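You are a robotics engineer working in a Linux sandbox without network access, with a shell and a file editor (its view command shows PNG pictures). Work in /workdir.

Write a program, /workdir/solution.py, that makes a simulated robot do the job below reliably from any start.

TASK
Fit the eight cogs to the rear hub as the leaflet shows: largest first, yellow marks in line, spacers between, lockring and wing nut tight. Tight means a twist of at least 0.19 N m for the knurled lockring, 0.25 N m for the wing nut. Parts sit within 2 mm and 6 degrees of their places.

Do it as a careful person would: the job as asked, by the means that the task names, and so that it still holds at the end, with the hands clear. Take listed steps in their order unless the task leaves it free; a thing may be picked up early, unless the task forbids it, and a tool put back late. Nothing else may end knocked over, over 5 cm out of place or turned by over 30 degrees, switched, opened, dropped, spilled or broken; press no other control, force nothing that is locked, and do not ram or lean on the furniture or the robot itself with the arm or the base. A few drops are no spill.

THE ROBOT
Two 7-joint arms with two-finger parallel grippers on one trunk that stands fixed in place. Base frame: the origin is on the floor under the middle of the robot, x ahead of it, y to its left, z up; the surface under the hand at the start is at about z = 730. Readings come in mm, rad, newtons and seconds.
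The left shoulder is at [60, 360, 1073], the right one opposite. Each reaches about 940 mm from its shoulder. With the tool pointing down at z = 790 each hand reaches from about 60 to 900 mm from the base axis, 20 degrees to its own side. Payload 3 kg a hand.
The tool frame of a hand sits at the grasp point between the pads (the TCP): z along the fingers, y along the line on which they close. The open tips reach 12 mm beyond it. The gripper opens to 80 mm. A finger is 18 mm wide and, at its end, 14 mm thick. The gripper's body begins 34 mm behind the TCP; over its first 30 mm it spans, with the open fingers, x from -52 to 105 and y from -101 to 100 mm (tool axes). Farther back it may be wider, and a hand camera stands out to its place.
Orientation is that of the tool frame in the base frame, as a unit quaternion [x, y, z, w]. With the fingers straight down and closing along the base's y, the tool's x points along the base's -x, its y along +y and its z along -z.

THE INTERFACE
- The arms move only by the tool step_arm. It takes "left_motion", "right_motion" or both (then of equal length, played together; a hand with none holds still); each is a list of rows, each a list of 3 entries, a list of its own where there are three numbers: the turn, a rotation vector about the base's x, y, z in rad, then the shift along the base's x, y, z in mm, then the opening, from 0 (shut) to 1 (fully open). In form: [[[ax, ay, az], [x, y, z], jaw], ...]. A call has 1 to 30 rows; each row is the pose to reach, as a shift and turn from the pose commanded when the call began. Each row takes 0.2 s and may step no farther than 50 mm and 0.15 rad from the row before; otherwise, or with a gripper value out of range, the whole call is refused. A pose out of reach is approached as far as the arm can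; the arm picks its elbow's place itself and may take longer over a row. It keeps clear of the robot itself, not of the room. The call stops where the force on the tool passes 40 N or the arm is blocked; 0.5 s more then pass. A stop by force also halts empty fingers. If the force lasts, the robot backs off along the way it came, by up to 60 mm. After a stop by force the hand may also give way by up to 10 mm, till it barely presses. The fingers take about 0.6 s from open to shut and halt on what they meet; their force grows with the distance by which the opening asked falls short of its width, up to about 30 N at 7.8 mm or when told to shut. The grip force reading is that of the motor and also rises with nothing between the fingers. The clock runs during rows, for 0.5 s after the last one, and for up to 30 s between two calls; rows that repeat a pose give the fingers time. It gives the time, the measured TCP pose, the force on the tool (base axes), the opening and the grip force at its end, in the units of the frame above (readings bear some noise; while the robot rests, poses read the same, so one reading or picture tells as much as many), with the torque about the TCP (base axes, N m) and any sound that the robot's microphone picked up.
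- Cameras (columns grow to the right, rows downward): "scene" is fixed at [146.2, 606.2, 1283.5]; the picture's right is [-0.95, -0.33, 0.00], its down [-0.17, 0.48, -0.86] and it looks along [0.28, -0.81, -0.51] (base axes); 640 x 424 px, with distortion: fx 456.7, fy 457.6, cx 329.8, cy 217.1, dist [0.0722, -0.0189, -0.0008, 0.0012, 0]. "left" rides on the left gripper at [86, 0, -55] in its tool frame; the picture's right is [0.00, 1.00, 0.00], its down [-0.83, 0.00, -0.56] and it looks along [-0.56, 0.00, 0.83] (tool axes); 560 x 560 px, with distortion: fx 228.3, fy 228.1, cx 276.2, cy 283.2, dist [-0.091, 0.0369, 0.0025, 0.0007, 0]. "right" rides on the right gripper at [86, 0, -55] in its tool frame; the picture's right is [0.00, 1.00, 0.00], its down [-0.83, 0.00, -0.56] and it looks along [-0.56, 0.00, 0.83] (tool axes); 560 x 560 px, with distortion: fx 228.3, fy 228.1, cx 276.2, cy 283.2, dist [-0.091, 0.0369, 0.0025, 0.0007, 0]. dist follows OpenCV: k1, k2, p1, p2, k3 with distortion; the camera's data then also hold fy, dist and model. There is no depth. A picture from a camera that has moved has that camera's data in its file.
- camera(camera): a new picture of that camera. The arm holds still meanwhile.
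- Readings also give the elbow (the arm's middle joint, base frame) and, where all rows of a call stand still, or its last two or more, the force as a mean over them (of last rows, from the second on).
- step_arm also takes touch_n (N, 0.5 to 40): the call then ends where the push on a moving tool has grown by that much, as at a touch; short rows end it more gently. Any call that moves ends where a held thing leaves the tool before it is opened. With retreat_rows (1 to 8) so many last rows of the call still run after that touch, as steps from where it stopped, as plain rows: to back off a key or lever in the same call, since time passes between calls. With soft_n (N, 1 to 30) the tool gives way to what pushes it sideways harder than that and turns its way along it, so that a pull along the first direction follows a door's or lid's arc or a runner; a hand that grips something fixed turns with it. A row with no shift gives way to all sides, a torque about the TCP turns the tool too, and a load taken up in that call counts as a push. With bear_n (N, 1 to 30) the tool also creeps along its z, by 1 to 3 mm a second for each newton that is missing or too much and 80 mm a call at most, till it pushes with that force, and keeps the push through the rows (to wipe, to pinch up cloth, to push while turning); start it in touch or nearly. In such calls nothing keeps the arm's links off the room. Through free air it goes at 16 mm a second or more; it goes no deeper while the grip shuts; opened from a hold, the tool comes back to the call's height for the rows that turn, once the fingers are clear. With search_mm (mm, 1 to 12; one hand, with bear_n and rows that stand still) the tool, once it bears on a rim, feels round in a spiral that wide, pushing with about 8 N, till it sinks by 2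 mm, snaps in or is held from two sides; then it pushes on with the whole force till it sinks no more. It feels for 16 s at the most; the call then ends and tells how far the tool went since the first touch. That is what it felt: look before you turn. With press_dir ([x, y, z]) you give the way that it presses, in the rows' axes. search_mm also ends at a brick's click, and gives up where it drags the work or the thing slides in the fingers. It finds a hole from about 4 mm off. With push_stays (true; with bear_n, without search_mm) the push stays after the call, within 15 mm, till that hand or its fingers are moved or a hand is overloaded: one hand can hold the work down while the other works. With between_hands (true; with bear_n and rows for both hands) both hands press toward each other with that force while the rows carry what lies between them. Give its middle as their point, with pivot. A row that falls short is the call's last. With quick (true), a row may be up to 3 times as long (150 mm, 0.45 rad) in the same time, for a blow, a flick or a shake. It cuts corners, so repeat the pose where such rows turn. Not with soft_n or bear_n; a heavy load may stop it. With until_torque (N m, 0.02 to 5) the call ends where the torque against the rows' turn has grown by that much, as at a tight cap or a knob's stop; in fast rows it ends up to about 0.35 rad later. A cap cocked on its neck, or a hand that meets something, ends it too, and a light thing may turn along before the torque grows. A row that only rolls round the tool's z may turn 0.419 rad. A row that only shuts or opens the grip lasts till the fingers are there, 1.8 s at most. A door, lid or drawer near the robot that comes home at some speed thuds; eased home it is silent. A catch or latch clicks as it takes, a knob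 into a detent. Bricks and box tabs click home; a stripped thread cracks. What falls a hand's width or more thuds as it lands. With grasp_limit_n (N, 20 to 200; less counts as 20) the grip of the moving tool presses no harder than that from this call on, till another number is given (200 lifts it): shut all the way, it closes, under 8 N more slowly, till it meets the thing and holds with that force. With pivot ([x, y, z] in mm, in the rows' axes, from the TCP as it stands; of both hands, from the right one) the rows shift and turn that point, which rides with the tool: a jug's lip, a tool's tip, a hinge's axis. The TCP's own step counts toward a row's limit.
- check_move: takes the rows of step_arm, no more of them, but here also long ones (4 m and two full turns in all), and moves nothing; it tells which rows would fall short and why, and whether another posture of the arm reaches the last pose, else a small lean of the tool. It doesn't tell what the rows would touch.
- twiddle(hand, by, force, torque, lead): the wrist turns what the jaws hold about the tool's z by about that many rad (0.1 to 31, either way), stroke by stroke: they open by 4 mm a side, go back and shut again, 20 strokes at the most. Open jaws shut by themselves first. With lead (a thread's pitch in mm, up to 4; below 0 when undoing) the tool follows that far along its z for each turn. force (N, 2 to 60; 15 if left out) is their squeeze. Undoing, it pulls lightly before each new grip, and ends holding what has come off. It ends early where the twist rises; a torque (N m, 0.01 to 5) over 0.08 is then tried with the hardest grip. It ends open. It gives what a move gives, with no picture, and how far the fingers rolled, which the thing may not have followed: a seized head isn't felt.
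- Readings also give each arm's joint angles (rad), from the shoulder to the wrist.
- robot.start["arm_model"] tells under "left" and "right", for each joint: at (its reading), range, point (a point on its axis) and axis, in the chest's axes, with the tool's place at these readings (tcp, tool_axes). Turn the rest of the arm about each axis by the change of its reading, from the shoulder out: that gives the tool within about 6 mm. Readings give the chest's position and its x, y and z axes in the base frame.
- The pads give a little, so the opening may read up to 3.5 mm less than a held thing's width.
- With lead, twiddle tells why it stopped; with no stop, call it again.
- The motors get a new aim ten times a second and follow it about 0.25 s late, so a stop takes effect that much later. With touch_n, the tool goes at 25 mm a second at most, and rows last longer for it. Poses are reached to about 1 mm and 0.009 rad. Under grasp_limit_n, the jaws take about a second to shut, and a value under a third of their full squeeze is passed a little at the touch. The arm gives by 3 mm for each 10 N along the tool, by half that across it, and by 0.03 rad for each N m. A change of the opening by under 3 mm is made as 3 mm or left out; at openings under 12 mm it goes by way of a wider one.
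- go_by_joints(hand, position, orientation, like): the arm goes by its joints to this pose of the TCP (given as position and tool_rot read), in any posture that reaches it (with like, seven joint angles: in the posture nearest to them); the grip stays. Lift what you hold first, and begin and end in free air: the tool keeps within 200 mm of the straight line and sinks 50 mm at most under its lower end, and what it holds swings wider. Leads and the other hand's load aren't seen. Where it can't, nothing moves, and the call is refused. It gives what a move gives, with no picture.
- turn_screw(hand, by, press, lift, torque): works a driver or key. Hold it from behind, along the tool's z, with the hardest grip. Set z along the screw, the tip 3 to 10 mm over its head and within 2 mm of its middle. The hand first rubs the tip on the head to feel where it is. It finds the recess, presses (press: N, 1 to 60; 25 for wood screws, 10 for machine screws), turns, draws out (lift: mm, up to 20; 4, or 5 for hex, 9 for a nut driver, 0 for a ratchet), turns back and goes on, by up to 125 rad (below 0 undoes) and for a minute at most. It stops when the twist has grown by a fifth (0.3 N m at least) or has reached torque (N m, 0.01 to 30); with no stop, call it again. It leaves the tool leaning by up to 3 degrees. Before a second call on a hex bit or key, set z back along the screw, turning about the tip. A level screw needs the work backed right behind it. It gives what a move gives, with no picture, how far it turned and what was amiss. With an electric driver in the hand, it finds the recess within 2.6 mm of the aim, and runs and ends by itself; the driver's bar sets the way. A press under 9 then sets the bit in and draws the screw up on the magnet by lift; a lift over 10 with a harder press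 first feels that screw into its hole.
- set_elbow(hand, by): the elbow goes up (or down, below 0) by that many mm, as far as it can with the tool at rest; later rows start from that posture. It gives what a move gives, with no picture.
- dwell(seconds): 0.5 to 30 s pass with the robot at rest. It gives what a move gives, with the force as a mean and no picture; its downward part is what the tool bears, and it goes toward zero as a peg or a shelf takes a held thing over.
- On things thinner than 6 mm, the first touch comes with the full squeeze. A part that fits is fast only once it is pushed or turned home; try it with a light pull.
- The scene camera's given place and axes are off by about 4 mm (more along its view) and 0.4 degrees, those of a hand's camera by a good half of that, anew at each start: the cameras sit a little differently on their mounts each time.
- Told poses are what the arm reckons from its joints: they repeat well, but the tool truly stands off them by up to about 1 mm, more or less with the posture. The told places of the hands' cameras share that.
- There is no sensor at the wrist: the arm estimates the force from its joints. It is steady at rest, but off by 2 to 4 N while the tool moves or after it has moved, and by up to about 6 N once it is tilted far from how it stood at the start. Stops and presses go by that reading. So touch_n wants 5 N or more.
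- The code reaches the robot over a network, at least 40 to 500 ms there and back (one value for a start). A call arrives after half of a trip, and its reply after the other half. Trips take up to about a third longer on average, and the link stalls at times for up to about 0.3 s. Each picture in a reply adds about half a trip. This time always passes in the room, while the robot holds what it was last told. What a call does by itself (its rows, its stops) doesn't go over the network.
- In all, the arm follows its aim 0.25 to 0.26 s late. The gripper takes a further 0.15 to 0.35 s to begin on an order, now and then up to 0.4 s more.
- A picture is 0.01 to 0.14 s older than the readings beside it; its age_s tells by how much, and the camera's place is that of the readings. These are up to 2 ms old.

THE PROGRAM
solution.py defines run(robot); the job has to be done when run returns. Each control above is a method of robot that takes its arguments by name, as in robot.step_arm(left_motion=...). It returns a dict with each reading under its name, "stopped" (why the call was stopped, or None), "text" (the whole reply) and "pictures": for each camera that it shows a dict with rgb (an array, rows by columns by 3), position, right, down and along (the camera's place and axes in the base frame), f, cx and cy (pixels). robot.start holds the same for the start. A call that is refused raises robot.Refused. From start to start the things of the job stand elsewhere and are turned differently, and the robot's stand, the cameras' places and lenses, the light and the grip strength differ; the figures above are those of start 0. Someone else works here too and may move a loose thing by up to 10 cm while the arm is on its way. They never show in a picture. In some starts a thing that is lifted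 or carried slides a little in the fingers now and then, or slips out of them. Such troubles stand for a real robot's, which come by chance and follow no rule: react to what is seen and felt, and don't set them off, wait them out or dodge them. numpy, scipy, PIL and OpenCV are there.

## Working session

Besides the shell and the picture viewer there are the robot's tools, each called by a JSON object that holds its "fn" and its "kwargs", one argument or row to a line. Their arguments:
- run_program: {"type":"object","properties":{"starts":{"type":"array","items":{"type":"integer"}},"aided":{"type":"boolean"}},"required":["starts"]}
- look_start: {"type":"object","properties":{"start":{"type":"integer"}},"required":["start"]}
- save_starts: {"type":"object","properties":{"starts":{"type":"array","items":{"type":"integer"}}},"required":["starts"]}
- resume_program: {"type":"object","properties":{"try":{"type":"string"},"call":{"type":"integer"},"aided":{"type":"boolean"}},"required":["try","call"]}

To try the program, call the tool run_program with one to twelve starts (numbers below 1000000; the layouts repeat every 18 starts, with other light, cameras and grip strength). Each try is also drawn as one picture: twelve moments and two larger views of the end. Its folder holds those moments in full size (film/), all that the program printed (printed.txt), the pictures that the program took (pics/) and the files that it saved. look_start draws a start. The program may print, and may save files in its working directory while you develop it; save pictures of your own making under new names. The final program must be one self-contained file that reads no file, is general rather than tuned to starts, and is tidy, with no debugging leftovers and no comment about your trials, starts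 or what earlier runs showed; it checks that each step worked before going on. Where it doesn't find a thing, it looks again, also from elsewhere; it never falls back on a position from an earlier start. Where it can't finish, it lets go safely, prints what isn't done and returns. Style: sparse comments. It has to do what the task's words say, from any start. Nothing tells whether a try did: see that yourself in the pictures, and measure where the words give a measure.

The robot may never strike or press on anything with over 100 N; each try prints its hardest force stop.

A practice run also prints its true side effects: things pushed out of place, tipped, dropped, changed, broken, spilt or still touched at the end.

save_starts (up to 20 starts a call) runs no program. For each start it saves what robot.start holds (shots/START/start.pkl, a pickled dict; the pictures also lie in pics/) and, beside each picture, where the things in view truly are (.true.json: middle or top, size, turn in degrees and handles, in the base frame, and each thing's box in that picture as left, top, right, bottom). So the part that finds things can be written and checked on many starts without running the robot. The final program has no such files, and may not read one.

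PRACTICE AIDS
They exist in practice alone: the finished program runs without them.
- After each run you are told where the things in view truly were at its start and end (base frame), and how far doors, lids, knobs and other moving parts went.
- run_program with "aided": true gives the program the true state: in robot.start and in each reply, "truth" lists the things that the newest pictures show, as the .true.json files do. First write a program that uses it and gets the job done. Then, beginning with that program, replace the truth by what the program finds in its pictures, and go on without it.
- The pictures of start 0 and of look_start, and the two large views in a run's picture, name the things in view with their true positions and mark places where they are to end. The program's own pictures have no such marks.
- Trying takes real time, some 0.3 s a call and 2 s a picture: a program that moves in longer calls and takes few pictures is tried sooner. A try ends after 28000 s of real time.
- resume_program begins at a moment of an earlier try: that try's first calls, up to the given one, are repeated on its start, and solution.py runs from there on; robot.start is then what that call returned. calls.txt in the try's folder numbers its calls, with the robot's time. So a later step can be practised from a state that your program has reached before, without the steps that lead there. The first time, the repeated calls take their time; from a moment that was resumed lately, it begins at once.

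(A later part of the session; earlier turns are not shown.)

View /tmp/m.png

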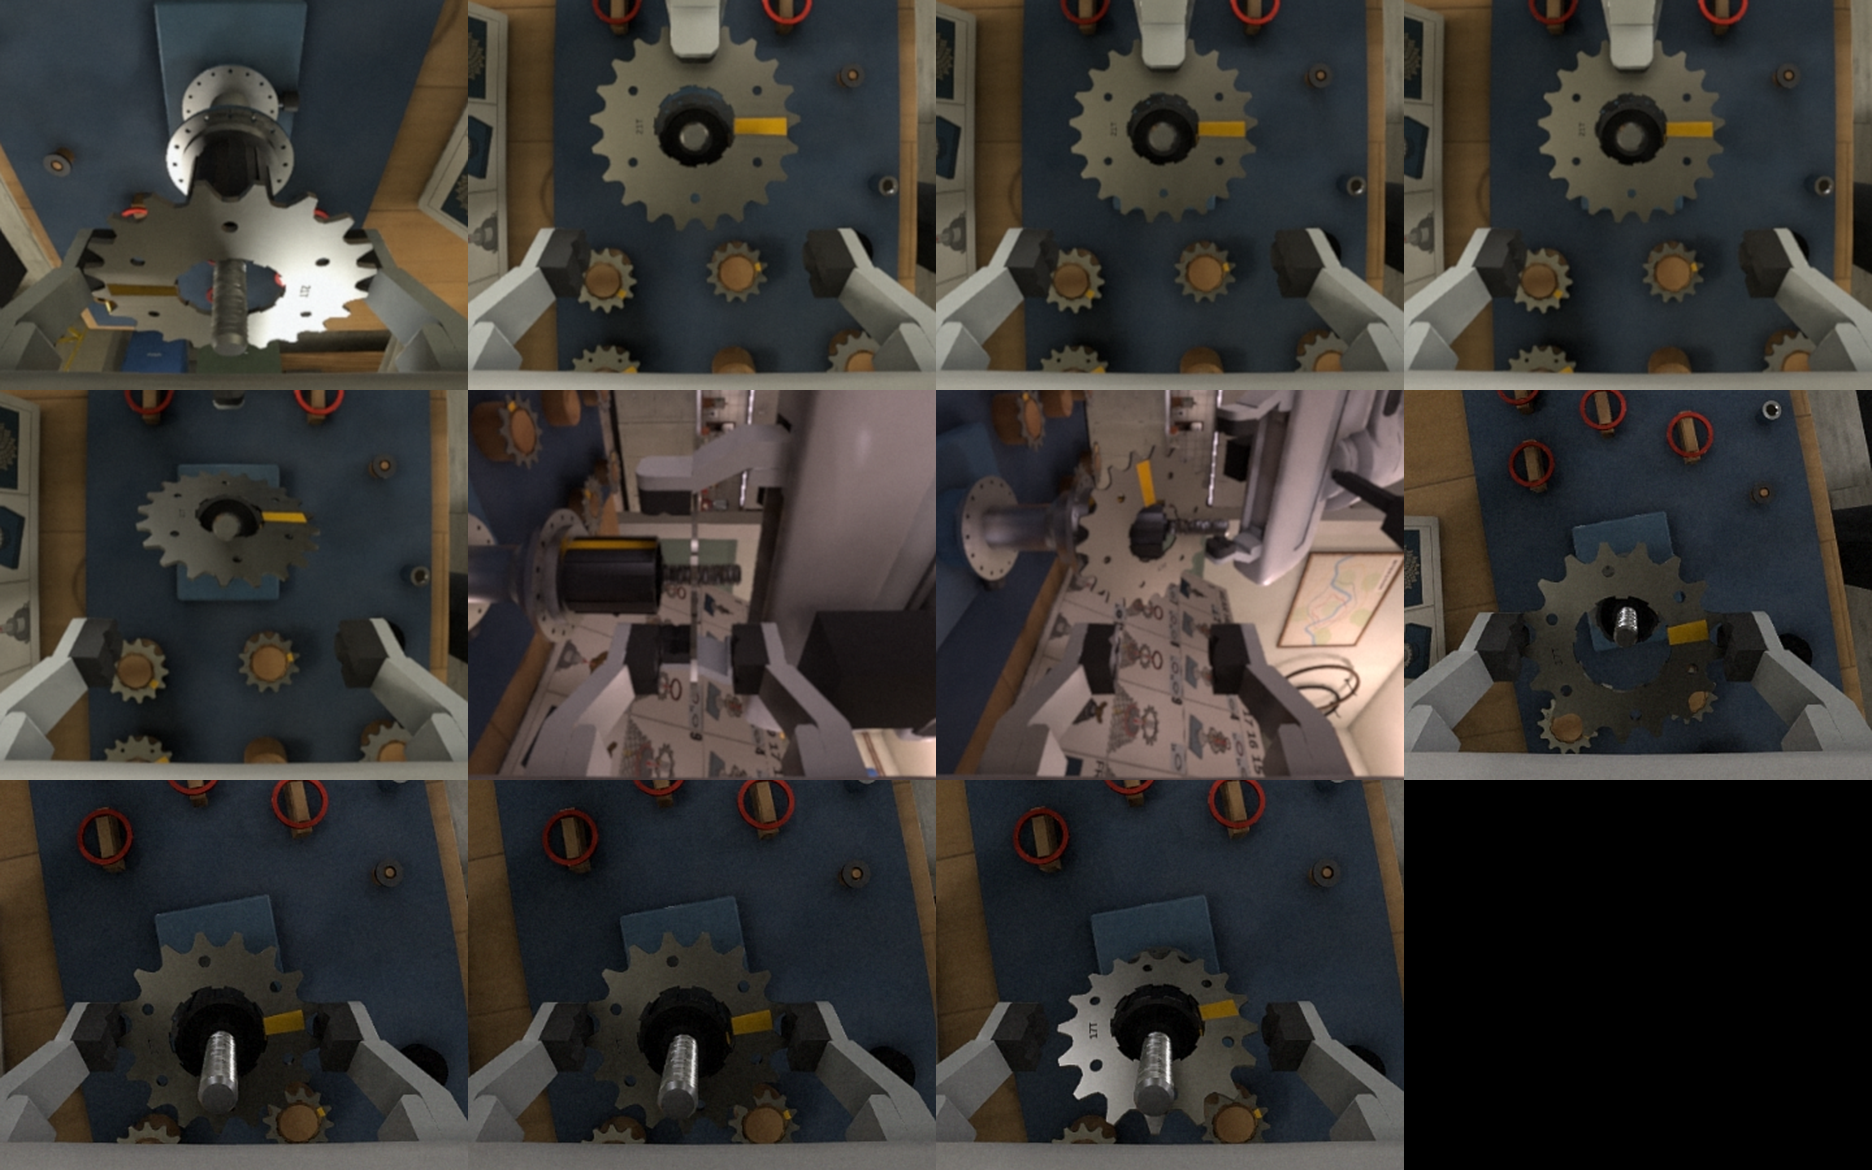

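```bash
cd /workdir; ls; ls dev runs; cat dev/base.py; echo ------; tail -n 80 solution.py
```

```text
dev
pics
runs
shots
solution.py
start0
dev:
base.py
cam.py
fit.py
kin.py
mont.py

runs:
002_start0
003_start0
004_start0
005_start0
006_start0
007_start0
008_start0
008_start10
008_start13
008_start9
009_start0
009_start9
import numpy as np, cv2, time, pickle, json
from scipy.spatial.transform import Rotation as Rot

DOWN = np.array([[-1., 0, 0], [0, 1, 0], [0, 0, -1]])
def Rz(a): return Rot.from_rotvec([0, 0, a]).as_matrix()
def Ry(a): return Rot.from_rotvec([0, a, 0]).as_matrix()
def Rx(a): return Rot.from_rotvec([a, 0, 0]).as_matrix()

class Arm:
    def __init__(s, robot, side):
        s.r, s.side = robot, side
        s.p = np.array(robot.start[side + '_position'], float)
        s.R = Rot.from_quat(robot.start[side + '_tool_rot']).as_matrix()
        s.jaw = robot.start[side + '_width'] / 80
        s.jaw = min(1, s.jaw)
        s.last = robot.start
    def go(s, p=None, R=None, jaw=None, step=40, hold=0, **kw):
        p = s.p if p is None else np.array(p, float)
        R = s.R if R is None else R
        jaw = s.jaw if jaw is None else jaw
        while True:
            d = p - s.p
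            w = Rot.from_matrix(R @ s.R.T).as_rotvec()
            n = max(1, int(np.ceil(max(np.linalg.norm(d) / step, np.linalg.norm(w) / 0.13))))
            m = min(n, 30 - hold)
            rows = [[(w * k / n).tolist(), (d * k / n).tolist(), jaw] for k in range(1, m + 1)]
            if m == n: rows += [rows[-1]] * hold
            out = s.r.step_arm(**{s.side + '_motion': rows}, **kw)
            s.last = out
            s.jaw = jaw
            if out['stopped']:
                s.p = np.array(out[s.side + '_position'], float)
                s.R = Rot.from_quat(out[s.side + '_tool_rot']).as_matrix()
                print('STOP', out['stopped'][:90])
                return out
            s.p = s.p + d * m / n
            s.R = Rot.from_rotvec(w * m / n).as_matrix() @ s.R
            if m == n: return out
    def cam_to(s, c, R):
        return s.go(np.array(c, float) - R @ [86, 0, -55], R)
    def pose(s):
        return np.array(s.last[s.side + '_position'], float), Rot.from_quat(s.last[s.side + '_tool_rot']).as_matrix()
    def rd(s, k): return s.last[s.side + '_' + k]
    def exact(s, p, R, n=2, verbose=False, **kw):
        p = np.array(p, float)
        o = s.go(p, R, hold=1, **kw)
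        for i in range(n):
            q, Q = s.pose()
            w = Rot.from_matrix(R @ Q.T).as_rotvec()
            if verbose: print('   err', np.round(p - q, 2), np.round(w, 4))
            if np.linalg.norm(p - q) < 0.15 and np.linalg.norm(w) < 0.002: break
            o = s.go(s.p + p - q, Rot.from_rotvec(w).as_matrix() @ s.R, hold=1, **kw)
        return o
    def grip(s, jaw, **kw):
        return s.go(jaw=jaw, hold=3, **kw)

def ori(yaw, tilt, roll=0):
    return Rz(np.radians(yaw)) @ Ry(np.radians(tilt)) @ DOWN @ Rz(np.radians(roll))
def show(tag, A, n=None):
    t = [(t['centre'], t['yaw'], t['tilt']) for t in thing(A.last, n)] if n else ''
    print(tag, 'w', A.rd('width'), 'f', A.rd('finger_force'), 'F', A.rd('ft_force'), 'p', A.rd('position'), t, A.last.get('sound', ''))
SLEEVES = [(309,-126),(371,99),(420,200),(653,-27),(265,-247),(578,-242),(695,-82),(658,-40),(491,113),(318,-201),(559,-31),(485,240),(516,124),(383,-237),(376,255),(395,-386),(542,93),(348,88)]
def thing(o, n): return [t for t in o['truth'] if t['name'].startswith(n)]
def layout(robot):
    s = thing(robot.start, 'axle')
    if not s: return -1
    return int(np.argmin([np.hypot(s[0]['centre'][0] - x, s[0]['centre'][1] - y) for x, y in SLEEVES]))
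------
        return o
    def grip(s, jaw, **kw):
        return s.go(jaw=jaw, hold=3, **kw)

def ori(yaw, tilt, roll=0):
    return Rz(np.radians(yaw)) @ Ry(np.radians(tilt)) @ DOWN @ Rz(np.radians(roll))
def show(tag, A, n=None):
    t = [(t['centre'], t['yaw'], t['tilt']) for t in thing(A.last, n)] if n else ''
    print(tag, 'w', A.rd('width'), 'f', A.rd('finger_force'), 'F', A.rd('ft_force'), 'p', A.rd('position'), t, A.last.get('sound', ''))
SLEEVES = [(309,-126),(371,99),(420,200),(653,-27),(265,-247),(578,-242),(695,-82),(658,-40),(491,113),(318,-201),(559,-31),(485,240),(516,124),(383,-237),(376,255),(395,-386),(542,93),(348,88)]
def thing(o, n): return [t for t in o['truth'] if t['name'].startswith(n)]
def layout(robot):
    s = thing(robot.start, 'axle')
    if not s: return -1
    return int(np.argmin([np.hypot(s[0]['centre'][0] - x, s[0]['centre'][1] - y) for x, y in SLEEVES]))

def run(robot):
    L, R = Arm(robot, 'left'), Arm(robot, 'right')
    k = layout(robot)
    c = np.array(thing(robot.start, 'twenty')[0]['centre'])
    H = c + [35, -220, -762]
    if k == 0:
        R.go(H + [0, -200, 1000], ori(0, 0))
        R.go(H + [0, -150, 950], ori(90, -90, 90), jaw=0.3); print(R.rd('joint angles'))
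        Q = ori(-80, 0)
        p = c + [0, 0, -8.8]
        L.go(p + [0, 0, 200] - Q[:, 0] * 36, Q, jaw=1)
        L.go(p + [0, 0, 25] - Q[:, 0] * 36, Q)
        L.go(p - Q[:, 0] * 36, Q, step=5, touch_n=8); show('down', L, 'twenty')
        L.go(p, step=4, touch_n=8); show('in', L, 'twenty')
        L.grip(75 / 80); show('grip', L, 'twenty')
        robot.camera(camera='left')
        L.go(p + [0, 0, 20], step=2); show('lift', L, 'twenty')
        robot.camera(camera='left')
        L.go([p[0], p[1], 935], step=15); show('lift', L, 'twenty')
        L.go(H + [0, 0, 935], ori(-90, 0), step=15); show('over', L, 'twenty')
        robot.camera(camera='left')
        L.go(H + [0, 0, 880], step=5, touch_n=8); show('threaded', L, 'twenty')
        robot.camera(camera='left')
        R.go(H + [0, -90, 886.5]); show('near', R)
        R.go(H + [0, -38, 886.5], step=5, touch_n=8); show('near', R, 'twenty'); print(R.rd('joint angles'))
        robot.camera(camera='right'); robot.camera(camera='scene')
        R.grip(0); show('pinch', R, 'twenty')
        L.grip(1); L.go(L.p + [0, 0, -1.5]); L.go(L.p + [0, 40, 0], step=5); show('away', L, 'twenty')
        L.go(L.p + [0, 60, 60])
        L.go(H + [0, 80, 930], ori(90, 34)); L.go(H + [0, 50, 915]); show('look', L, 'twenty')
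        robot.camera(camera='left')
        R.go(H + [0, -38, 872], step=5); robot.camera(camera='left')
        R.go(H + [0, -38, 864], step=1, touch_n=6); show('insert', R, 'twenty')
        robot.camera(camera='left')
        R.grip(0.4); show('open', R, 'twenty')
        R.go(R.p + [0, -40, 0], step=5); show('away', R, 'twenty')
        robot.camera(camera='left'); robot.camera(camera='right')
    else:
        R.go([400, -450, 1050])
        c = np.array(thing(robot.start, 'seventeen')[0]['centre'])
        Q = ori(110, 34)
        p = c + [0, 0, 8]
        p = c - Q @ [-3, 0, 7]
        L.go(p + [0, 0, 200], Q, jaw=1)
        L.go(p + [0, 0, 25]); robot.camera(camera='left')
        L.go(p, step=5, touch_n=8); show('down', L, 'seventeen')
        L.grip(0, grasp_limit_n=20); show('grip', L, 'seventeen')
        L.grip(0, grasp_limit_n=200); show('grip', L, 'seventeen')
        L.go(p + [0, 0, 20], step=5); robot.camera(camera='left')
        L.go([p[0], p[1], 935])
        def at(dx, dy, z, a=0):
            Q = ori(80 + a, 34); return H + [dx, dy, z] - Q @ [-3, 0, 7], Q
        L.go(*at(0, 0, 925)); robot.camera(camera='left')
        L.go(*at(0, 0, 873), step=10, touch_n=8); robot.camera(camera='left')
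        for d in [(0, 0, 0), (0.7, 0, 0), (-0.7, 0, 0), (0, 0.7, 0), (0, -0.7, 0), (0, 0, 2), (0, 0, -2), (1.4, 0, 0), (-1.4, 0, 0), (0, 1.4, 0), (0, -1.4, 0), (0, 0, 4), (0, 0, -4), (0, 0, 7), (0, 0, -7), (2.2, 0, 0), (-2.2, 0, 0)]:
            L.go(*at(d[0], d[1], 871, d[2]))
            e0 = L.pose()[0] - at(0, 0, 0, d[2])[0]; f0 = np.array(L.rd('ft_force'))
            o = L.go(*at(d[0], d[1], 864, d[2]), step=0.5, touch_n=5)
            print(d, e0.round(1), (L.pose()[0] - at(0, 0, 0, d[2])[0]).round(1), (L.rd('ft_force') - f0).round(1), L.rd('width'), [(t['centre'], t['yaw'], t['tilt']) for t in thing(o, 'seventeen')])
            L.go(*at(d[0], d[1], 871, d[2]), step=2)
        robot.camera(camera='left')
        L.go(*at(0, 0, 871)); L.go(*at(0, 0, 840), step=1, touch_n=6); show('deep', L, 'seventeen')
        L.grip(1); show('open', L, 'seventeen')
        robot.camera(camera='left')
```

```bash
cd /workdir; cat dev/cam.py; echo -----; cat dev/fit.py; echo ----; cat dev/kin.py; echo ---; cat dev/mont.py
```

```text
import numpy as np, cv2, json
class Cam:
    def __init__(s, d, rgb=None):
        s.p=np.array(d['position'],float)
        M=np.array([d['right'],d['down'],d['along']],float).T
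        u,_,vt=np.linalg.svd(M); s.R=u@vt
        s.fx,s.fy,s.cx,s.cy=d['f'],d.get('fy',d['f']),d['cx'],d['cy']
        s.dist=np.array(d.get('dist',[0]*5),float)
        s.rgb=d.get('rgb',rgb)
    @staticmethod
    def load(png):
        return Cam(json.load(open(png[:-4]+'.json')), cv2.imread(png)[:,:,::-1].copy())
    def proj(s,P):
        q=(np.asarray(P,float)-s.p)@s.R
        z=np.maximum(q[...,2],1e-3)
        x,y=q[...,0]/z,q[...,1]/z
        k1,k2,p1,p2,k3=s.dist
        r2=x*x+y*y; g=1+r2*(k1+r2*(k2+r2*k3))
        return np.stack([s.fx*(x*g+2*p1*x*y+p2*(r2+2*x*x))+s.cx, s.fy*(y*g+p1*(r2+2*y*y)+2*p2*x*y)+s.cy],-1)
    def ray(s,uv):
        uv=np.asarray(uv,float)
        xd,yd=(uv[...,0]-s.cx)/s.fx,(uv[...,1]-s.cy)/s.fy
        k1,k2,p1,p2,k3=s.dist
        x,y=xd.copy(),yd.copy()
        for _ in range(30):
            r2=x*x+y*y; g=1+r2*(k1+r2*(k2+r2*k3))
            x,y=x+0.7*((xd-2*p1*x*y-p2*(r2+2*x*x))/g-x),y+0.7*((yd-p1*(r2+2*y*y)-2*p2*x*y)/g-y)
        d=np.stack([x,y,np.ones_like(x)],-1)@s.R.T
        return d/np.linalg.norm(d,axis=-1,keepdims=True)
    def at(s,uv,z):
        d=s.ray(uv); return s.p+d*((z-s.p[2])/d[...,2])[...,None]
    def plane(s,o,ex,ey,w,h,res):
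        a=(np.arange(int(w/res))+.5)*res-w/2; b=(np.arange(int(h/res))+.5)*res-h/2
        P=np.array(o,float)+a[None,:,None]*np.array(ex,float)+b[:,None,None]*np.array(ey,float)
        uv=s.proj(P).astype(np.float32)
        return cv2.remap(s.rgb,uv[...,0],uv[...,1],cv2.INTER_CUBIC)
    def top(s,c,w,h,res):
        # picture right = +y, down = +x (as the hand camera sees it)
        return s.plane(c,[0,1,0],[1,0,0],w,h,res)
def save(f,im): cv2.imwrite(f,np.ascontiguousarray(im[:,:,::-1]) if im.ndim==3 else im)
def grid(ims,cols):
    h=max(i.shape[0] for i in ims); w=max(i.shape[1] for i in ims)
    rows=(len(ims)+cols-1)//cols
    W=np.zeros((rows*h,cols*w,3),np.uint8)
    for k,i in enumerate(ims):
        if i.ndim==2: i=np.dstack([i]*3)
        W[(k//cols)*h:(k//cols)*h+i.shape[0],(k%cols)*w:(k%cols)*w+i.shape[1]]=i
    return W
def bright(im,g=0.7): return (255*(im/255.)**g).astype(np.uint8)
-----
import numpy as np, cv2
from scipy.spatial.transform import Rotation as Rot
from cam import *
TOOTH_T=[0,1.2,1.5,2.0,2.5,3.0,3.5,4.0,4.5,5.0,5.5,6.4]
TOOTH_R=[1.45,1.45,0.8,-0.3,-1.4,-2.27,-2.9,-3.55,-3.9,-4.05,-4.17,-4.25]
def pitch_r(n): return 6.35/np.sin(np.pi/n)
def polar(r,a,z=0): return np.stack([r*np.cos(a),r*np.sin(a),z+0*a],-1)
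def curve(f,u,sign=1):
    P=f(u); T=f(u+1e-3)-f(u-1e-3); T/=np.linalg.norm(T,axis=1,keepdims=True)
    return P, T*sign
def cog_model(n):
    # frame: x along the yellow mark, z up, origin on the top face
    rp=pitch_r(n); Ps=[];Ts=[]
    t=np.array([-6.2,-5.2,-4.2,-3.3,-2.7,-2.2,-1.75,-0.5,0.5,1.75,2.2,2.7,3.3,4.2,5.2])
    for k in range(n):
        P,T=curve(lambda u: polar(rp+np.interp(abs(u),TOOTH_T,TOOTH_R),np.pi/2+2*np.pi*k/n+u/rp),t); Ps.append(P);Ts.append(T)
    for k in range(9):
        for r,a in ((16.0,np.array([-3.,3])),(17.0,np.array([14.,20,26]))):
            P,T=curve(lambda u: polar(r+0*u,u),np.radians(40*k+a),-1); Ps.append(P);Ts.append(T)
    return np.vstack(Ps),np.vstack(Ts)
def circle(r,z=0,n=60,sign=1):
    return curve(lambda u: polar(r+0*u,u,z),np.arange(n)*2*np.pi/n,sign)
def edges(c,P,T,reach):
    if not hasattr(c,'g'): c.g=cv2.GaussianBlur(np.sqrt(c.rgb.astype(np.float32)*255),(0,0),0.7)
    uv=c.proj(P); t=c.proj(P+0.1*T)-uv; t/=np.linalg.norm(t,axis=1,keepdims=True)+1e-9
    n=np.stack([t[:,1],-t[:,0]],1)
    s=np.arange(-reach-1,reach+1.01,0.25)
    I=0
    for k in (-0.7,0,0.7):
        q=(uv[:,None]+s[None,:,None]*n[:,None]+k*t[:,None]).astype(np.float32)
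        I=I+cv2.remap(c.g,q[...,0],q[...,1],cv2.INTER_CUBIC,borderMode=cv2.BORDER_REPLICATE)/3
    G=np.linalg.norm(I[:,4:]-I[:,:-4],axis=2); s=s[2:-2]
    peak=np.zeros_like(G); peak[:,1:-1]=np.where((G[:,1:-1]>=G[:,:-2])&(G[:,1:-1]>G[:,2:]),G[:,1:-1],0)
    k=np.clip(np.argmax(peak*np.exp(-0.5*(s/reach)**2),1),1,len(s)-2); i=np.arange(len(k))
    a,b,d=G[i,k-1],G[i,k],G[i,k+1]
    off=s[k]+0.25*np.clip(0.5*(a-d)/(a-2*b+d-1e-9),-1,1)
    ok=(uv>4).all(1)&(uv<np.array(c.rgb.shape[1::-1])-5).all(1)
    return uv+off[:,None]*n,n,peak[i,k]*ok
def fit(cams,model,p,R,free=(0,1,2,3,4,5),reaches=(6,4,3,2,1.5,1.5),thick=0,mask=None):
    P0,T0=model; p=np.array(p,float); R=R.copy(); free=list(free)
    for reach in reaches:
        A=[];b=[];W=[];dbg=[]
        for c in cams:
            P=p+P0@R.T; T=T0@R.T
            N=np.cross(T,R[:,2]); v=c.p-P; v/=np.linalg.norm(v,axis=1,keepdims=True)
            wall=np.maximum((N*v).sum(1),0)*thick*c.fx/np.linalg.norm(c.p-P,axis=1)
            q,n,g=edges(c,P,T,reach)
            uv=c.proj(P); J=[]
            for j in range(6):
                e=np.eye(3)[j%3]
                dP=e*0.01 if j<3 else np.cross(e,P-p)*0.01/30
                J.append(((c.proj(P+dP)-uv)*n).sum(1)/0.01)
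            w=np.clip(g/12,0,1)**2/(1+(wall/0.4)**2)
            if mask is not None: w=w*mask(c,uv)
            A.append(np.array(J).T[:,free]); b.append(((q-uv)*n).sum(1)); W.append(w); dbg.append((uv,q,w))
        A,b,W=np.vstack(A),np.hstack(b),np.hstack(W); x=np.zeros(len(free))
        for it in range(6):
            r=b-A@x; w=W/(1+(r/(0.2*reach))**2)**(1 if it<3 else 2)
            x=np.linalg.solve((A.T*w)@A+0.05*np.eye(len(free)),(A.T*w)@b)
        d=np.zeros(6); d[free]=x; p=p+d[:3]; R=Rot.from_rotvec(d[3:]/30).as_matrix()@R
    r=b-A@x
    return p,R,dict(inl=(W*(abs(r)<0.5)).sum()/W.sum(),rms=np.sqrt((w*r*r).sum()/w.sum()),n=W.sum(),dbg=dbg)
def draw(c,info,k=0,scale=4):
    uv,q,w=info['dbg'][k]; lo=np.maximum(uv.min(0)-12,0).astype(int); hi=(uv.max(0)+12).astype(int)
    im=cv2.resize(bright(c.rgb[lo[1]:hi[1],lo[0]:hi[0]],0.6),None,fx=scale,fy=scale,interpolation=cv2.INTER_CUBIC)
    for a,ww in zip(uv,w): cv2.circle(im,tuple(((a-lo+.5)*scale).astype(int)),1,(0,255,0) if ww>0.3 else (255,0,0),-1)
    return im
def Rz(a): return Rot.from_rotvec([0,0,a]).as_matrix()
def desc(p,R): return f"p {np.round(p,2)} mark {np.degrees(np.arctan2(R[1,0],R[0,0]))%360:.2f} lean {np.round(np.degrees(R[:2,2]),2)}"
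----
import numpy as np, pickle
from scipy.spatial.transform import Rotation as Rot
def rod(a,t):
    K=np.array([[0,-a[2],a[1]],[a[2],0,-a[0]],[-a[1],a[0],0]])
    return np.eye(3)+np.sin(t)*K+(1-np.cos(t))*K@K
class Kin:
    def __init__(s,start,side):
        m=start['arm_model'][side]
        C=np.array(start['chest axes']).T; o=np.array(start['chest position'])
        s.at=np.array(m['at']); s.lo,s.hi=np.array(m['range']).T
        s.pt=np.array(m['point'])+o; s.ax=np.array(m['axis']); s.ax/=np.linalg.norm(s.ax,axis=1,keepdims=True)
        s.tcp=np.array(m['tcp'])+o; s.R0=Rot.from_matrix(np.array(m['tool_axes']).T).as_matrix()
    def fk(s,q):
        R=np.eye(3); t=np.zeros(3); P=[];A=[]
        for p,a,d in zip(s.pt,s.ax,q-s.at):
            P.append(R@p+t); A.append(R@a)
            r=rod(a,d); t=t+R@(p-r@p); R=R@r
        p=R@s.tcp+t; P=np.array(P);A=np.array(A)
        return p,R@s.R0,np.vstack([np.cross(A,p-P).T,A.T*200]),P
    def ik(s,p,R,q,pull=None,n=60):
        q=np.array(q,float)
        for i in range(n):
            a,B,J,_=s.fk(q)
            e=np.r_[p-a,200*Rot.from_matrix(R@B.T).as_rotvec()]
            Ji=J.T@np.linalg.inv(J@J.T+25*np.eye(6)); d=Ji@e
            if pull is not None and i<n-10:
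                nv=np.linalg.svd(J)[2][-1]; d=d+nv*np.clip(0.5*nv@pull(q),-0.1,0.1)
            q=np.clip(q+d*min(1,0.3/(abs(d).max()+1e-9)),s.lo+0.02,s.hi-0.02)
        return q,np.linalg.norm(e)
def Rz(a): return Rot.from_rotvec([0, 0, a]).as_matrix()
def Ry(a): return Rot.from_rotvec([0, a, 0]).as_matrix()
def Rx(a): return Rot.from_rotvec([a, 0, 0]).as_matrix()
DOWN = np.array([[-1., 0, 0], [0, 1, 0], [0, 0, -1]])
def ori(yaw, tilt, roll=0): return Rz(np.radians(yaw)) @ Ry(np.radians(tilt)) @ DOWN @ Rz(np.radians(roll))
---
import sys
from PIL import Image
def mont(files, out, cols=3, scale=1, crop=None, rot=0):
    ims=[Image.open(f).convert('RGB') for f in files]
    if crop: ims=[i.crop(crop) for i in ims]
    if rot: ims=[i.rotate(rot) for i in ims]
    ims=[i.resize((int(i.width*scale),int(i.height*scale)),Image.LANCZOS) for i in ims]
    w,h=max(i.width for i in ims),max(i.height for i in ims)
    rows=(len(ims)+cols-1)//cols
    W=Image.new('RGB',(w*cols,h*rows))
    for k,i in enumerate(ims): W.paste(i,((k%cols)*w,(k//cols)*h))
    W.save(out)
if __name__=='__main__':
    import argparse
    a=argparse.ArgumentParser(); a.add_argument('files',nargs='+'); a.add_argument('-o',default='/tmp/m.png'); a.add_argument('-c',type=int,default=3); a.add_argument('-s',type=float,default=1); a.add_argument('--crop',type=int,nargs=4); a.add_argument('-r',type=int,default=0)
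    a=a.parse_args(); mont(a.files,a.o,a.c,a.s,a.crop,a.r)
```

View /workdir/start0/pics/000_scene.png

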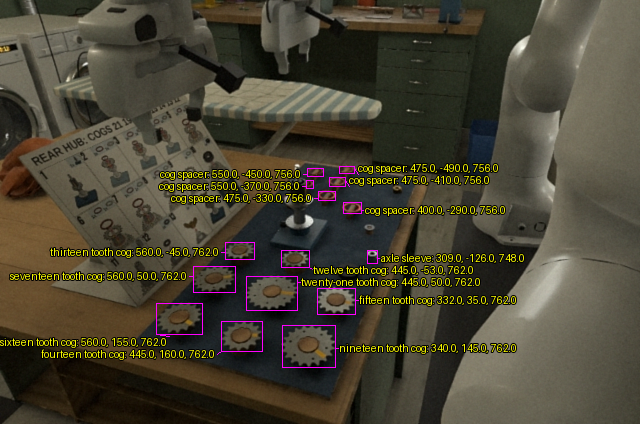

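```bash
cd /workdir; cat runs/009_start9/printed.txt; ls runs/009_start9 runs/009_start9/pics; cat runs/009_start0/printed.txt; ls runs/009_start0/pics; cat shots/0/pics/*scene.true.json | head -60
```

```text
down w 80.0 f 0.1 F [0.3, 1.5, 1.1] p [559.8, 150.5, 769.3] [([560.0, 150.0, 762.0], -60.0, 0)] 
grip w 70.5 f 18.0 F [0.4, 1.7, 0.9] p [559.8, 150.5, 769.4] [([560.0, 150.0, 762.0], -60.0, 0)] 
grip w 70.5 f 22.6 F [0.5, 1.7, 1.1] p [559.8, 150.5, 769.4] [([560.0, 150.0, 762.0], -60.0, 0)] 
STOP stopped in row 6 (left hand): the force on the tool changed by as much as was asked; the c
(0, 0, 0) [6.000e-01 2.000e-01 8.714e+02] [8.000e-01 4.000e-01 8.712e+02] [ 0.3  0.1 -1.3] 70.5 [([481.0, -69.0, 871.0], -90.0, 0)]
STOP stopped in row 5 (left hand): the force on the tool changed by as much as was asked; the c
(0.7, 0, 0) [-3.000e-01 -9.000e-01  8.713e+02] [-2.000e-01 -8.000e-01  8.712e+02] [-0.1  0.3  0.2] 70.5 [([480.0, -70.0, 871.0], -90.0, 0)]
STOP stopped in row 5 (left hand): the force on the tool changed by as much as was asked; the c
(-0.7, 0, 0) [-4.000e-01  1.000e-01  8.712e+02] [-2.000e-01  3.000e-01  8.711e+02] [0.1 0.1 0.6] 70.5 [([480.0, -69.0, 871.0], -90.0, 0)]
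STOP stopped in row 5 (left hand): the force on the tool changed by as much as was asked; the c
(0, 0.7, 0) [-0.000e+00  3.000e-01  8.711e+02] [1.000e-01 4.000e-01 8.711e+02] [ 0.   0.2 -0.1] 70.5 [([480.0, -69.0, 871.0], -90.0, 1)]
STOP stopped in row 4 (left hand): the force on the tool changed by as much as was asked; the c
(0, -0.7, 0) [ 2.000e-01 -4.000e-01  8.713e+02] [-2.000e-01 -4.000e-01  8.715e+02] [-0.4 -0.5  0.4] 70.5 [([480.0, -69.0, 871.0], -90.0, 1)]
STOP stopped in row 4 (left hand): the force on the tool changed by as much as was asked; the c
(0, 0, 2) [-5.000e-01 -4.000e-01  8.714e+02] [-3.000e-01 -3.000e-01  8.714e+02] [0.1 0.1 0.6] 70.5 [([480.0, -69.0, 871.0], -88.0, 0)]
STOP stopped in row 4 (left hand): the force on the tool changed by as much as was asked; the c
(0, 0, -2) [7.000e-01 7.000e-01 8.712e+02] [2.000e-01 4.000e-01 8.712e+02] [ 0.  -0.5 -0.2] 70.5 [([480.0, -69.0, 871.0], -92.0, 0)]
STOP stopped in row 5 (left hand): the force on the tool changed by as much as was asked; the c
(1.4, 0, 0) [ 1.100e+00 -4.000e-01  8.713e+02] [ 1.400e+00 -2.000e-01  8.712e+02] [-0.4  0.   0.9] 70.5 [([481.0, -69.0, 871.0], -90.0, 0)]
STOP stopped in row 5 (left hand): the force on the tool changed by as much as was asked; the c
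(-1.4, 0, 0) [-1.300e+00 -4.000e-01  8.712e+02] [-1.200e+00 -2.000e-01  8.712e+02] [0.2 0.3 0.7] 70.5 [([479.0, -69.0, 871.0], -90.0, 0)]
STOP stopped in row 5 (left hand): the force on the tool changed by as much as was asked; the c
(0, 1.4, 0) [-2.000e-01  1.600e+00  8.712e+02] [-2.000e-01  1.700e+00  8.712e+02] [ 0.1 -0.2  0.6] 70.5 [([480.0, -67.0, 871.0], -90.0, 0)]
STOP stopped in row 7 (left hand): the force on the tool changed by as much as was asked; the c
(0, -1.4, 0) [ 5.000e-01 -1.600e+00  8.711e+02] [ 6.000e-01 -1.400e+00  8.711e+02] [ 0.6  0.  -0.8] 70.5 [([481.0, -70.0, 871.0], -90.0, 0)]
STOP stopped in row 5 (left hand): the force on the tool changed by as much as was asked; the c
(0, 0, 4) [-7.000e-01 -6.000e-01  8.711e+02] [-5.00e-01 -3.00e-01  8.71e+02] [ 0.  -0.2  0.5] 70.5 [([479.0, -69.0, 871.0], -86.0, 0)]
STOP stopped in row 5 (left hand): the force on the tool changed by as much as was asked; the c
(0, 0, -4) [-0.000e+00  4.000e-01  8.713e+02] [-0.000e+00  5.000e-01  8.714e+02] [ 0.3  0.3 -0.3] 70.5 [([480.0, -69.0, 871.0], -94.0, 0)]
STOP stopped in row 6 (left hand): the force on the tool changed by as much as was asked; the c
(0, 0, 7) [-7.000e-01 -1.000e-01  8.714e+02] [-5.000e-01  3.000e-01  8.714e+02] [ 0.4  0.3 -1.4] 70.5 [([479.0, -69.0, 871.0], -83.0, 0)]
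STOP stopped in row 4 (left hand): the force on the tool changed by as much as was asked; the c
(0, 0, -7) [ 2.000e-01 -2.000e-01  8.711e+02] [ 1.000e-01 -3.000e-01  8.711e+02] [-0.4  0.1 -0.9] 70.5 [([480.0, -69.0, 871.0], -97.0, 1)]
STOP stopped in row 5 (left hand): the force on the tool changed by as much as was asked; the c
(2.2, 0, 0) [  2.6  -0.  871. ] [ 2.70e+00 -1.00e-01  8.71e+02] [0.1 0.3 0.3] 70.5 [([483.0, -69.0, 871.0], -90.0, 1)]
STOP stopped in row 5 (left hand): the force on the tool changed by as much as was asked; the c
(-2.2, 0, 0) [-2.700e+00 -5.000e-01  8.713e+02] [-2.700e+00 -3.000e-01  8.713e+02] [0.3 0.  0.1] 70.5 [([478.0, -69.0, 871.0], -90.0, 1)]
STOP stopped in row 4 (left hand): the force on the tool changed by as much as was asked; the c
deep w 70.5 f 23.2 F [-2.6, 3.1, 0.9] p [480.5, -68.5, 878.6] [([480.0, -69.0, 871.0], -90.0, 0)] 
open w 80.0 f 0.0 F [-2.4, 2.9, 0.7] p [480.5, -68.5, 878.6] [([479.0, -71.0, 866.0], -84.0, 50)] 
runs/009_start9:
calls.txt
film
film.png
pics
printed.txt
solution.py

runs/009_start9/pics:
000_left.json
000_left.png
000_right.json
000_right.png
000_scene.json
000_scene.png
005_left.json
005_left.png
011_left.json
011_left.png
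015_left.json
015_left.png
018_left.json
018_left.png
081_left.json
081_left.png
086_left.json
086_left.png
[-0.042, 0.361, -0.377, 2.36, 1.26, 1.847, -1.197]
down w 79.9 f 0.1 F [-1.0, -0.4, 0.5] p [451.5, 14.6, 752.9] [([445.0, 50.0, 762.0], -80.0, 0)] 
in w 79.9 f 0.0 F [-0.6, -1.9, -0.9] p [444.7, 50.0, 753.5] [([445.0, 50.0, 762.0], -80.0, 0)] 
grip w 75.1 f 0.0 F [-0.6, -2.0, -0.9] p [444.8, 50.0, 753.6] [([445.0, 50.0, 762.0], -80.0, 0)] 
lift w 75.1 f 0.0 F [1.1, -0.3, -0.3] p [444.7, 49.4, 772.9] [([445.0, 50.0, 779.0], -80.0, 0)] 
lift w 75.1 f 0.3 F [-0.2, 0.4, 1.0] p [444.8, 49.9, 935.4] [([445.0, 50.0, 942.0], -80.0, 0)] 
over w 75.1 f 0.2 F [-0.3, 0.1, 0.7] p [480.2, -169.9, 935.3] [([480.0, -170.0, 942.0], -90.0, 0)] 
threaded w 75.1 f 0.3 F [-0.4, -1.1, 0.6] p [480.1, -170.1, 880.0] [([480.0, -170.0, 886.0], -90.0, 0)] 
near w 24.3 f 0.1 F [-2.2, -0.8, 1.7] p [479.9, -260.0, 886.1]  
near w 24.3 f 0.2 F [1.4, -0.2, 1.7] p [480.0, -208.4, 886.8] [([480.0, -170.0, 886.0], -90.0, 0)] 
[0.098, 0.478, -0.234, 2.398, 1.494, 1.702, -1.304]
pinch w 1.6 f 29.7 F [1.3, -0.2, 1.8] p [480.0, -208.7, 886.7] [([480.0, -170.0, 886.0], -90.0, 0)] 
away w 79.9 f 0.0 F [1.0, -1.6, 0.3] p [479.9, -131.0, 878.3] [([480.0, -170.0, 886.0], -90.0, 0)] 
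look w 79.9 f 0.0 F [1.0, 2.0, 2.3] p [480.0, -119.9, 914.8] [([480.0, -169.0, 886.0], -90.0, 0)] 
STOP stopped in row 4 (right hand): the force on the tool changed by as much as was asked; the 
insert w 1.6 f 29.7 F [-0.2, 0.8, 4.5] p [479.8, -207.8, 870.7] [([480.0, -169.0, 871.0], -90.0, 0)] 
open w 31.6 f 0.0 F [-0.4, 1.1, 3.1] p [479.8, -207.8, 870.7] [([479.0, -170.0, 869.0], -89.0, 17)] 
away w 31.6 f 0.1 F [0.2, 0.0, 2.4] p [479.5, -248.5, 870.9] [([479.0, -171.0, 866.0], -82.0, 50)] 
000_left.json
000_left.png
000_right.json
000_right.png
000_scene.json
000_scene.png
010_left.json
010_left.png
012_left.json
012_left.png
016_left.json
016_left.png
019_left.json
019_left.png
022_right.json
022_right.png
023_scene.json
023_scene.png
033_left.json
033_left.png
035_left.json
035_left.png
037_left.json
037_left.png
041_left.json
041_left.png
042_right.json
042_right.png
{"time_s": 0.0, "things": [{"name": "twenty-one tooth cog", "centre": [445.0, 50.0, 762.0], "size": [87.0, 88.0, 2.0], "yaw": -80.0, "tilt": 0, "foot_top_z": [761.0, 763.0], "box": [246, 276, 297, 310]}, {"name": "cog spacer", "centre": [550.0, -290.0, 756.0], "size": [42.0, 42.0, 3.0], "yaw": -90.0, "tilt": 0, "foot_top_z": [755.0, 758.0]}, {"name": "nineteen tooth cog", "centre": [340.0, 145.0, 762.0], "size": [79.0, 80.0, 2.0], "yaw": -115.0, "tilt": 0, "foot_top_z": [761.0, 763.0], "box": [282, 325, 335, 367]}, {"name": "cog spacer", "centre": [550.0, -370.0, 756.0], "size": [42.0, 42.0, 3.0], "yaw": -90.0, "tilt": 0, "foot_top_z": [755.0, 758.0], "box": [306, 180, 313, 188]}, {"name": "seventeen tooth cog", "centre": [560.0, 50.0, 762.0], "size": [71.0, 72.0, 2.0], "yaw": -60.0, "tilt": 0, "foot_top_z": [761.0, 763.0], "box": [193, 266, 235, 292]}, {"name": "cog spacer", "centre": [550.0, -450.0,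 756.0], "size": [42.0, 42.0, 3.0], "yaw": -90.0, "tilt": 0, "foot_top_z": [755.0, 758.0], "box": [307, 168, 323, 176]}, {"name": "sixteen tooth cog", "centre": [560.0, 155.0, 762.0], "size": [67.0, 68.0, 2.0], "yaw": -105.0, "tilt": 0, "foot_top_z": [761.0, 763.0], "box": [156, 303, 202, 334]}, {"name": "cog spacer", "centre": [475.0, -330.0, 756.0], "size": [42.0, 42.0, 3.0], "yaw": -90.0, "tilt": 0, "foot_top_z": [755.0, 758.0], "box": [318, 191, 335, 200]}, {"name": "fifteen tooth cog", "centre": [332.0, 35.0, 762.0], "size": [63.0, 64.0, 2.0], "yaw": -90.0, "tilt": 0, "foot_top_z": [761.0, 763.0], "box": [317, 288, 355, 314]}, {"name": "cog spacer", "centre": [475.0, -410.0, 756.0], "size": [42.0, 42.0, 3.0], "yaw": -90.0, "tilt": 0, "foot_top_z": [755.0, 758.0], "box": [329, 177, 345, 186]}, {"name": "fourteen tooth cog", "centre": [445.0, 160.0, 762.0], "size": [59.0, 60.0, 2.0], "yaw": -70.0, "tilt": 0, "foot_top_z": [761.0, 763.0], "box": [221, 321, 262, 351]}, {"name": "cog spacer", "centre": [475.0, -490.0, 756.0], "size": [42.0, 42.0, 3.0], "yaw": -90.0, "tilt": 0, "foot_top_z": [755.0, 758.0], "box": [339, 166, 354, 173]}, {"name": "thirteen tooth cog", "centre": [560.0, -45.0, 762.0], "size": [55.0, 56.0, 2.0], "yaw": -125.0, "tilt": 0, "foot_top_z": [761.0, 763.0], "box": [225, 242, 254, 259]}, {"name": "cog spacer", "centre": [400.0, -290.0, 756.0], "size": [42.0, 42.0, 3.0], "yaw": -90.0, "tilt": 0, "foot_top_z": [755.0, 758.0], "box": [343, 202, 361, 213]}, {"name": "twelve tooth cog", "centre": [445.0, -53.0, 762.0], "size": [51.0, 52.0, 2.0], "yaw": -75.0, "tilt": 0, "foot_top_z": [761.0, 763.0], "box": [281, 250, 309, 267]}, {"name": "axle sleeve", "centre": [309.0, -126.0, 748.0], "size": [18.0, 18.0, 18.0], "yaw": 16.0, "tilt": 0, "foot_top_z": [739.0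, 757.0], "box": [367, 250, 377, 263]}]}
```

```bash
cd /workdir; python3 dev/mont.py runs/009_start9/pics/015_left.png runs/009_start9/pics/018_left.png runs/009_start9/pics/081_left.png runs/009_start9/pics/086_left.png runs/009_start0/pics/033_left.png runs/009_start0/pics/041_left.png -c 3 -s 1.8 --crop 130 130 430 430; cat runs/009_start9/calls.txt | tail -20
```

```text
51 71.2 s step_arm
52 73.1 s step_arm
53 74.1 s step_arm
54 75.3 s step_arm
55 77.3 s step_arm
56 78.4 s step_arm
57 79.6 s step_arm
58 81.3 s step_arm
59 82.3 s step_arm
60 83.4 s step_arm
61 85.3 s step_arm
62 86.3 s step_arm
63 87.3 s step_arm
64 89.1 s step_arm
65 90.1 s step_arm
66 90.4 s camera
67 91.5 s step_arm
68 93.2 s step_arm
69 95.0 s step_arm
70 95.3 s camera
```

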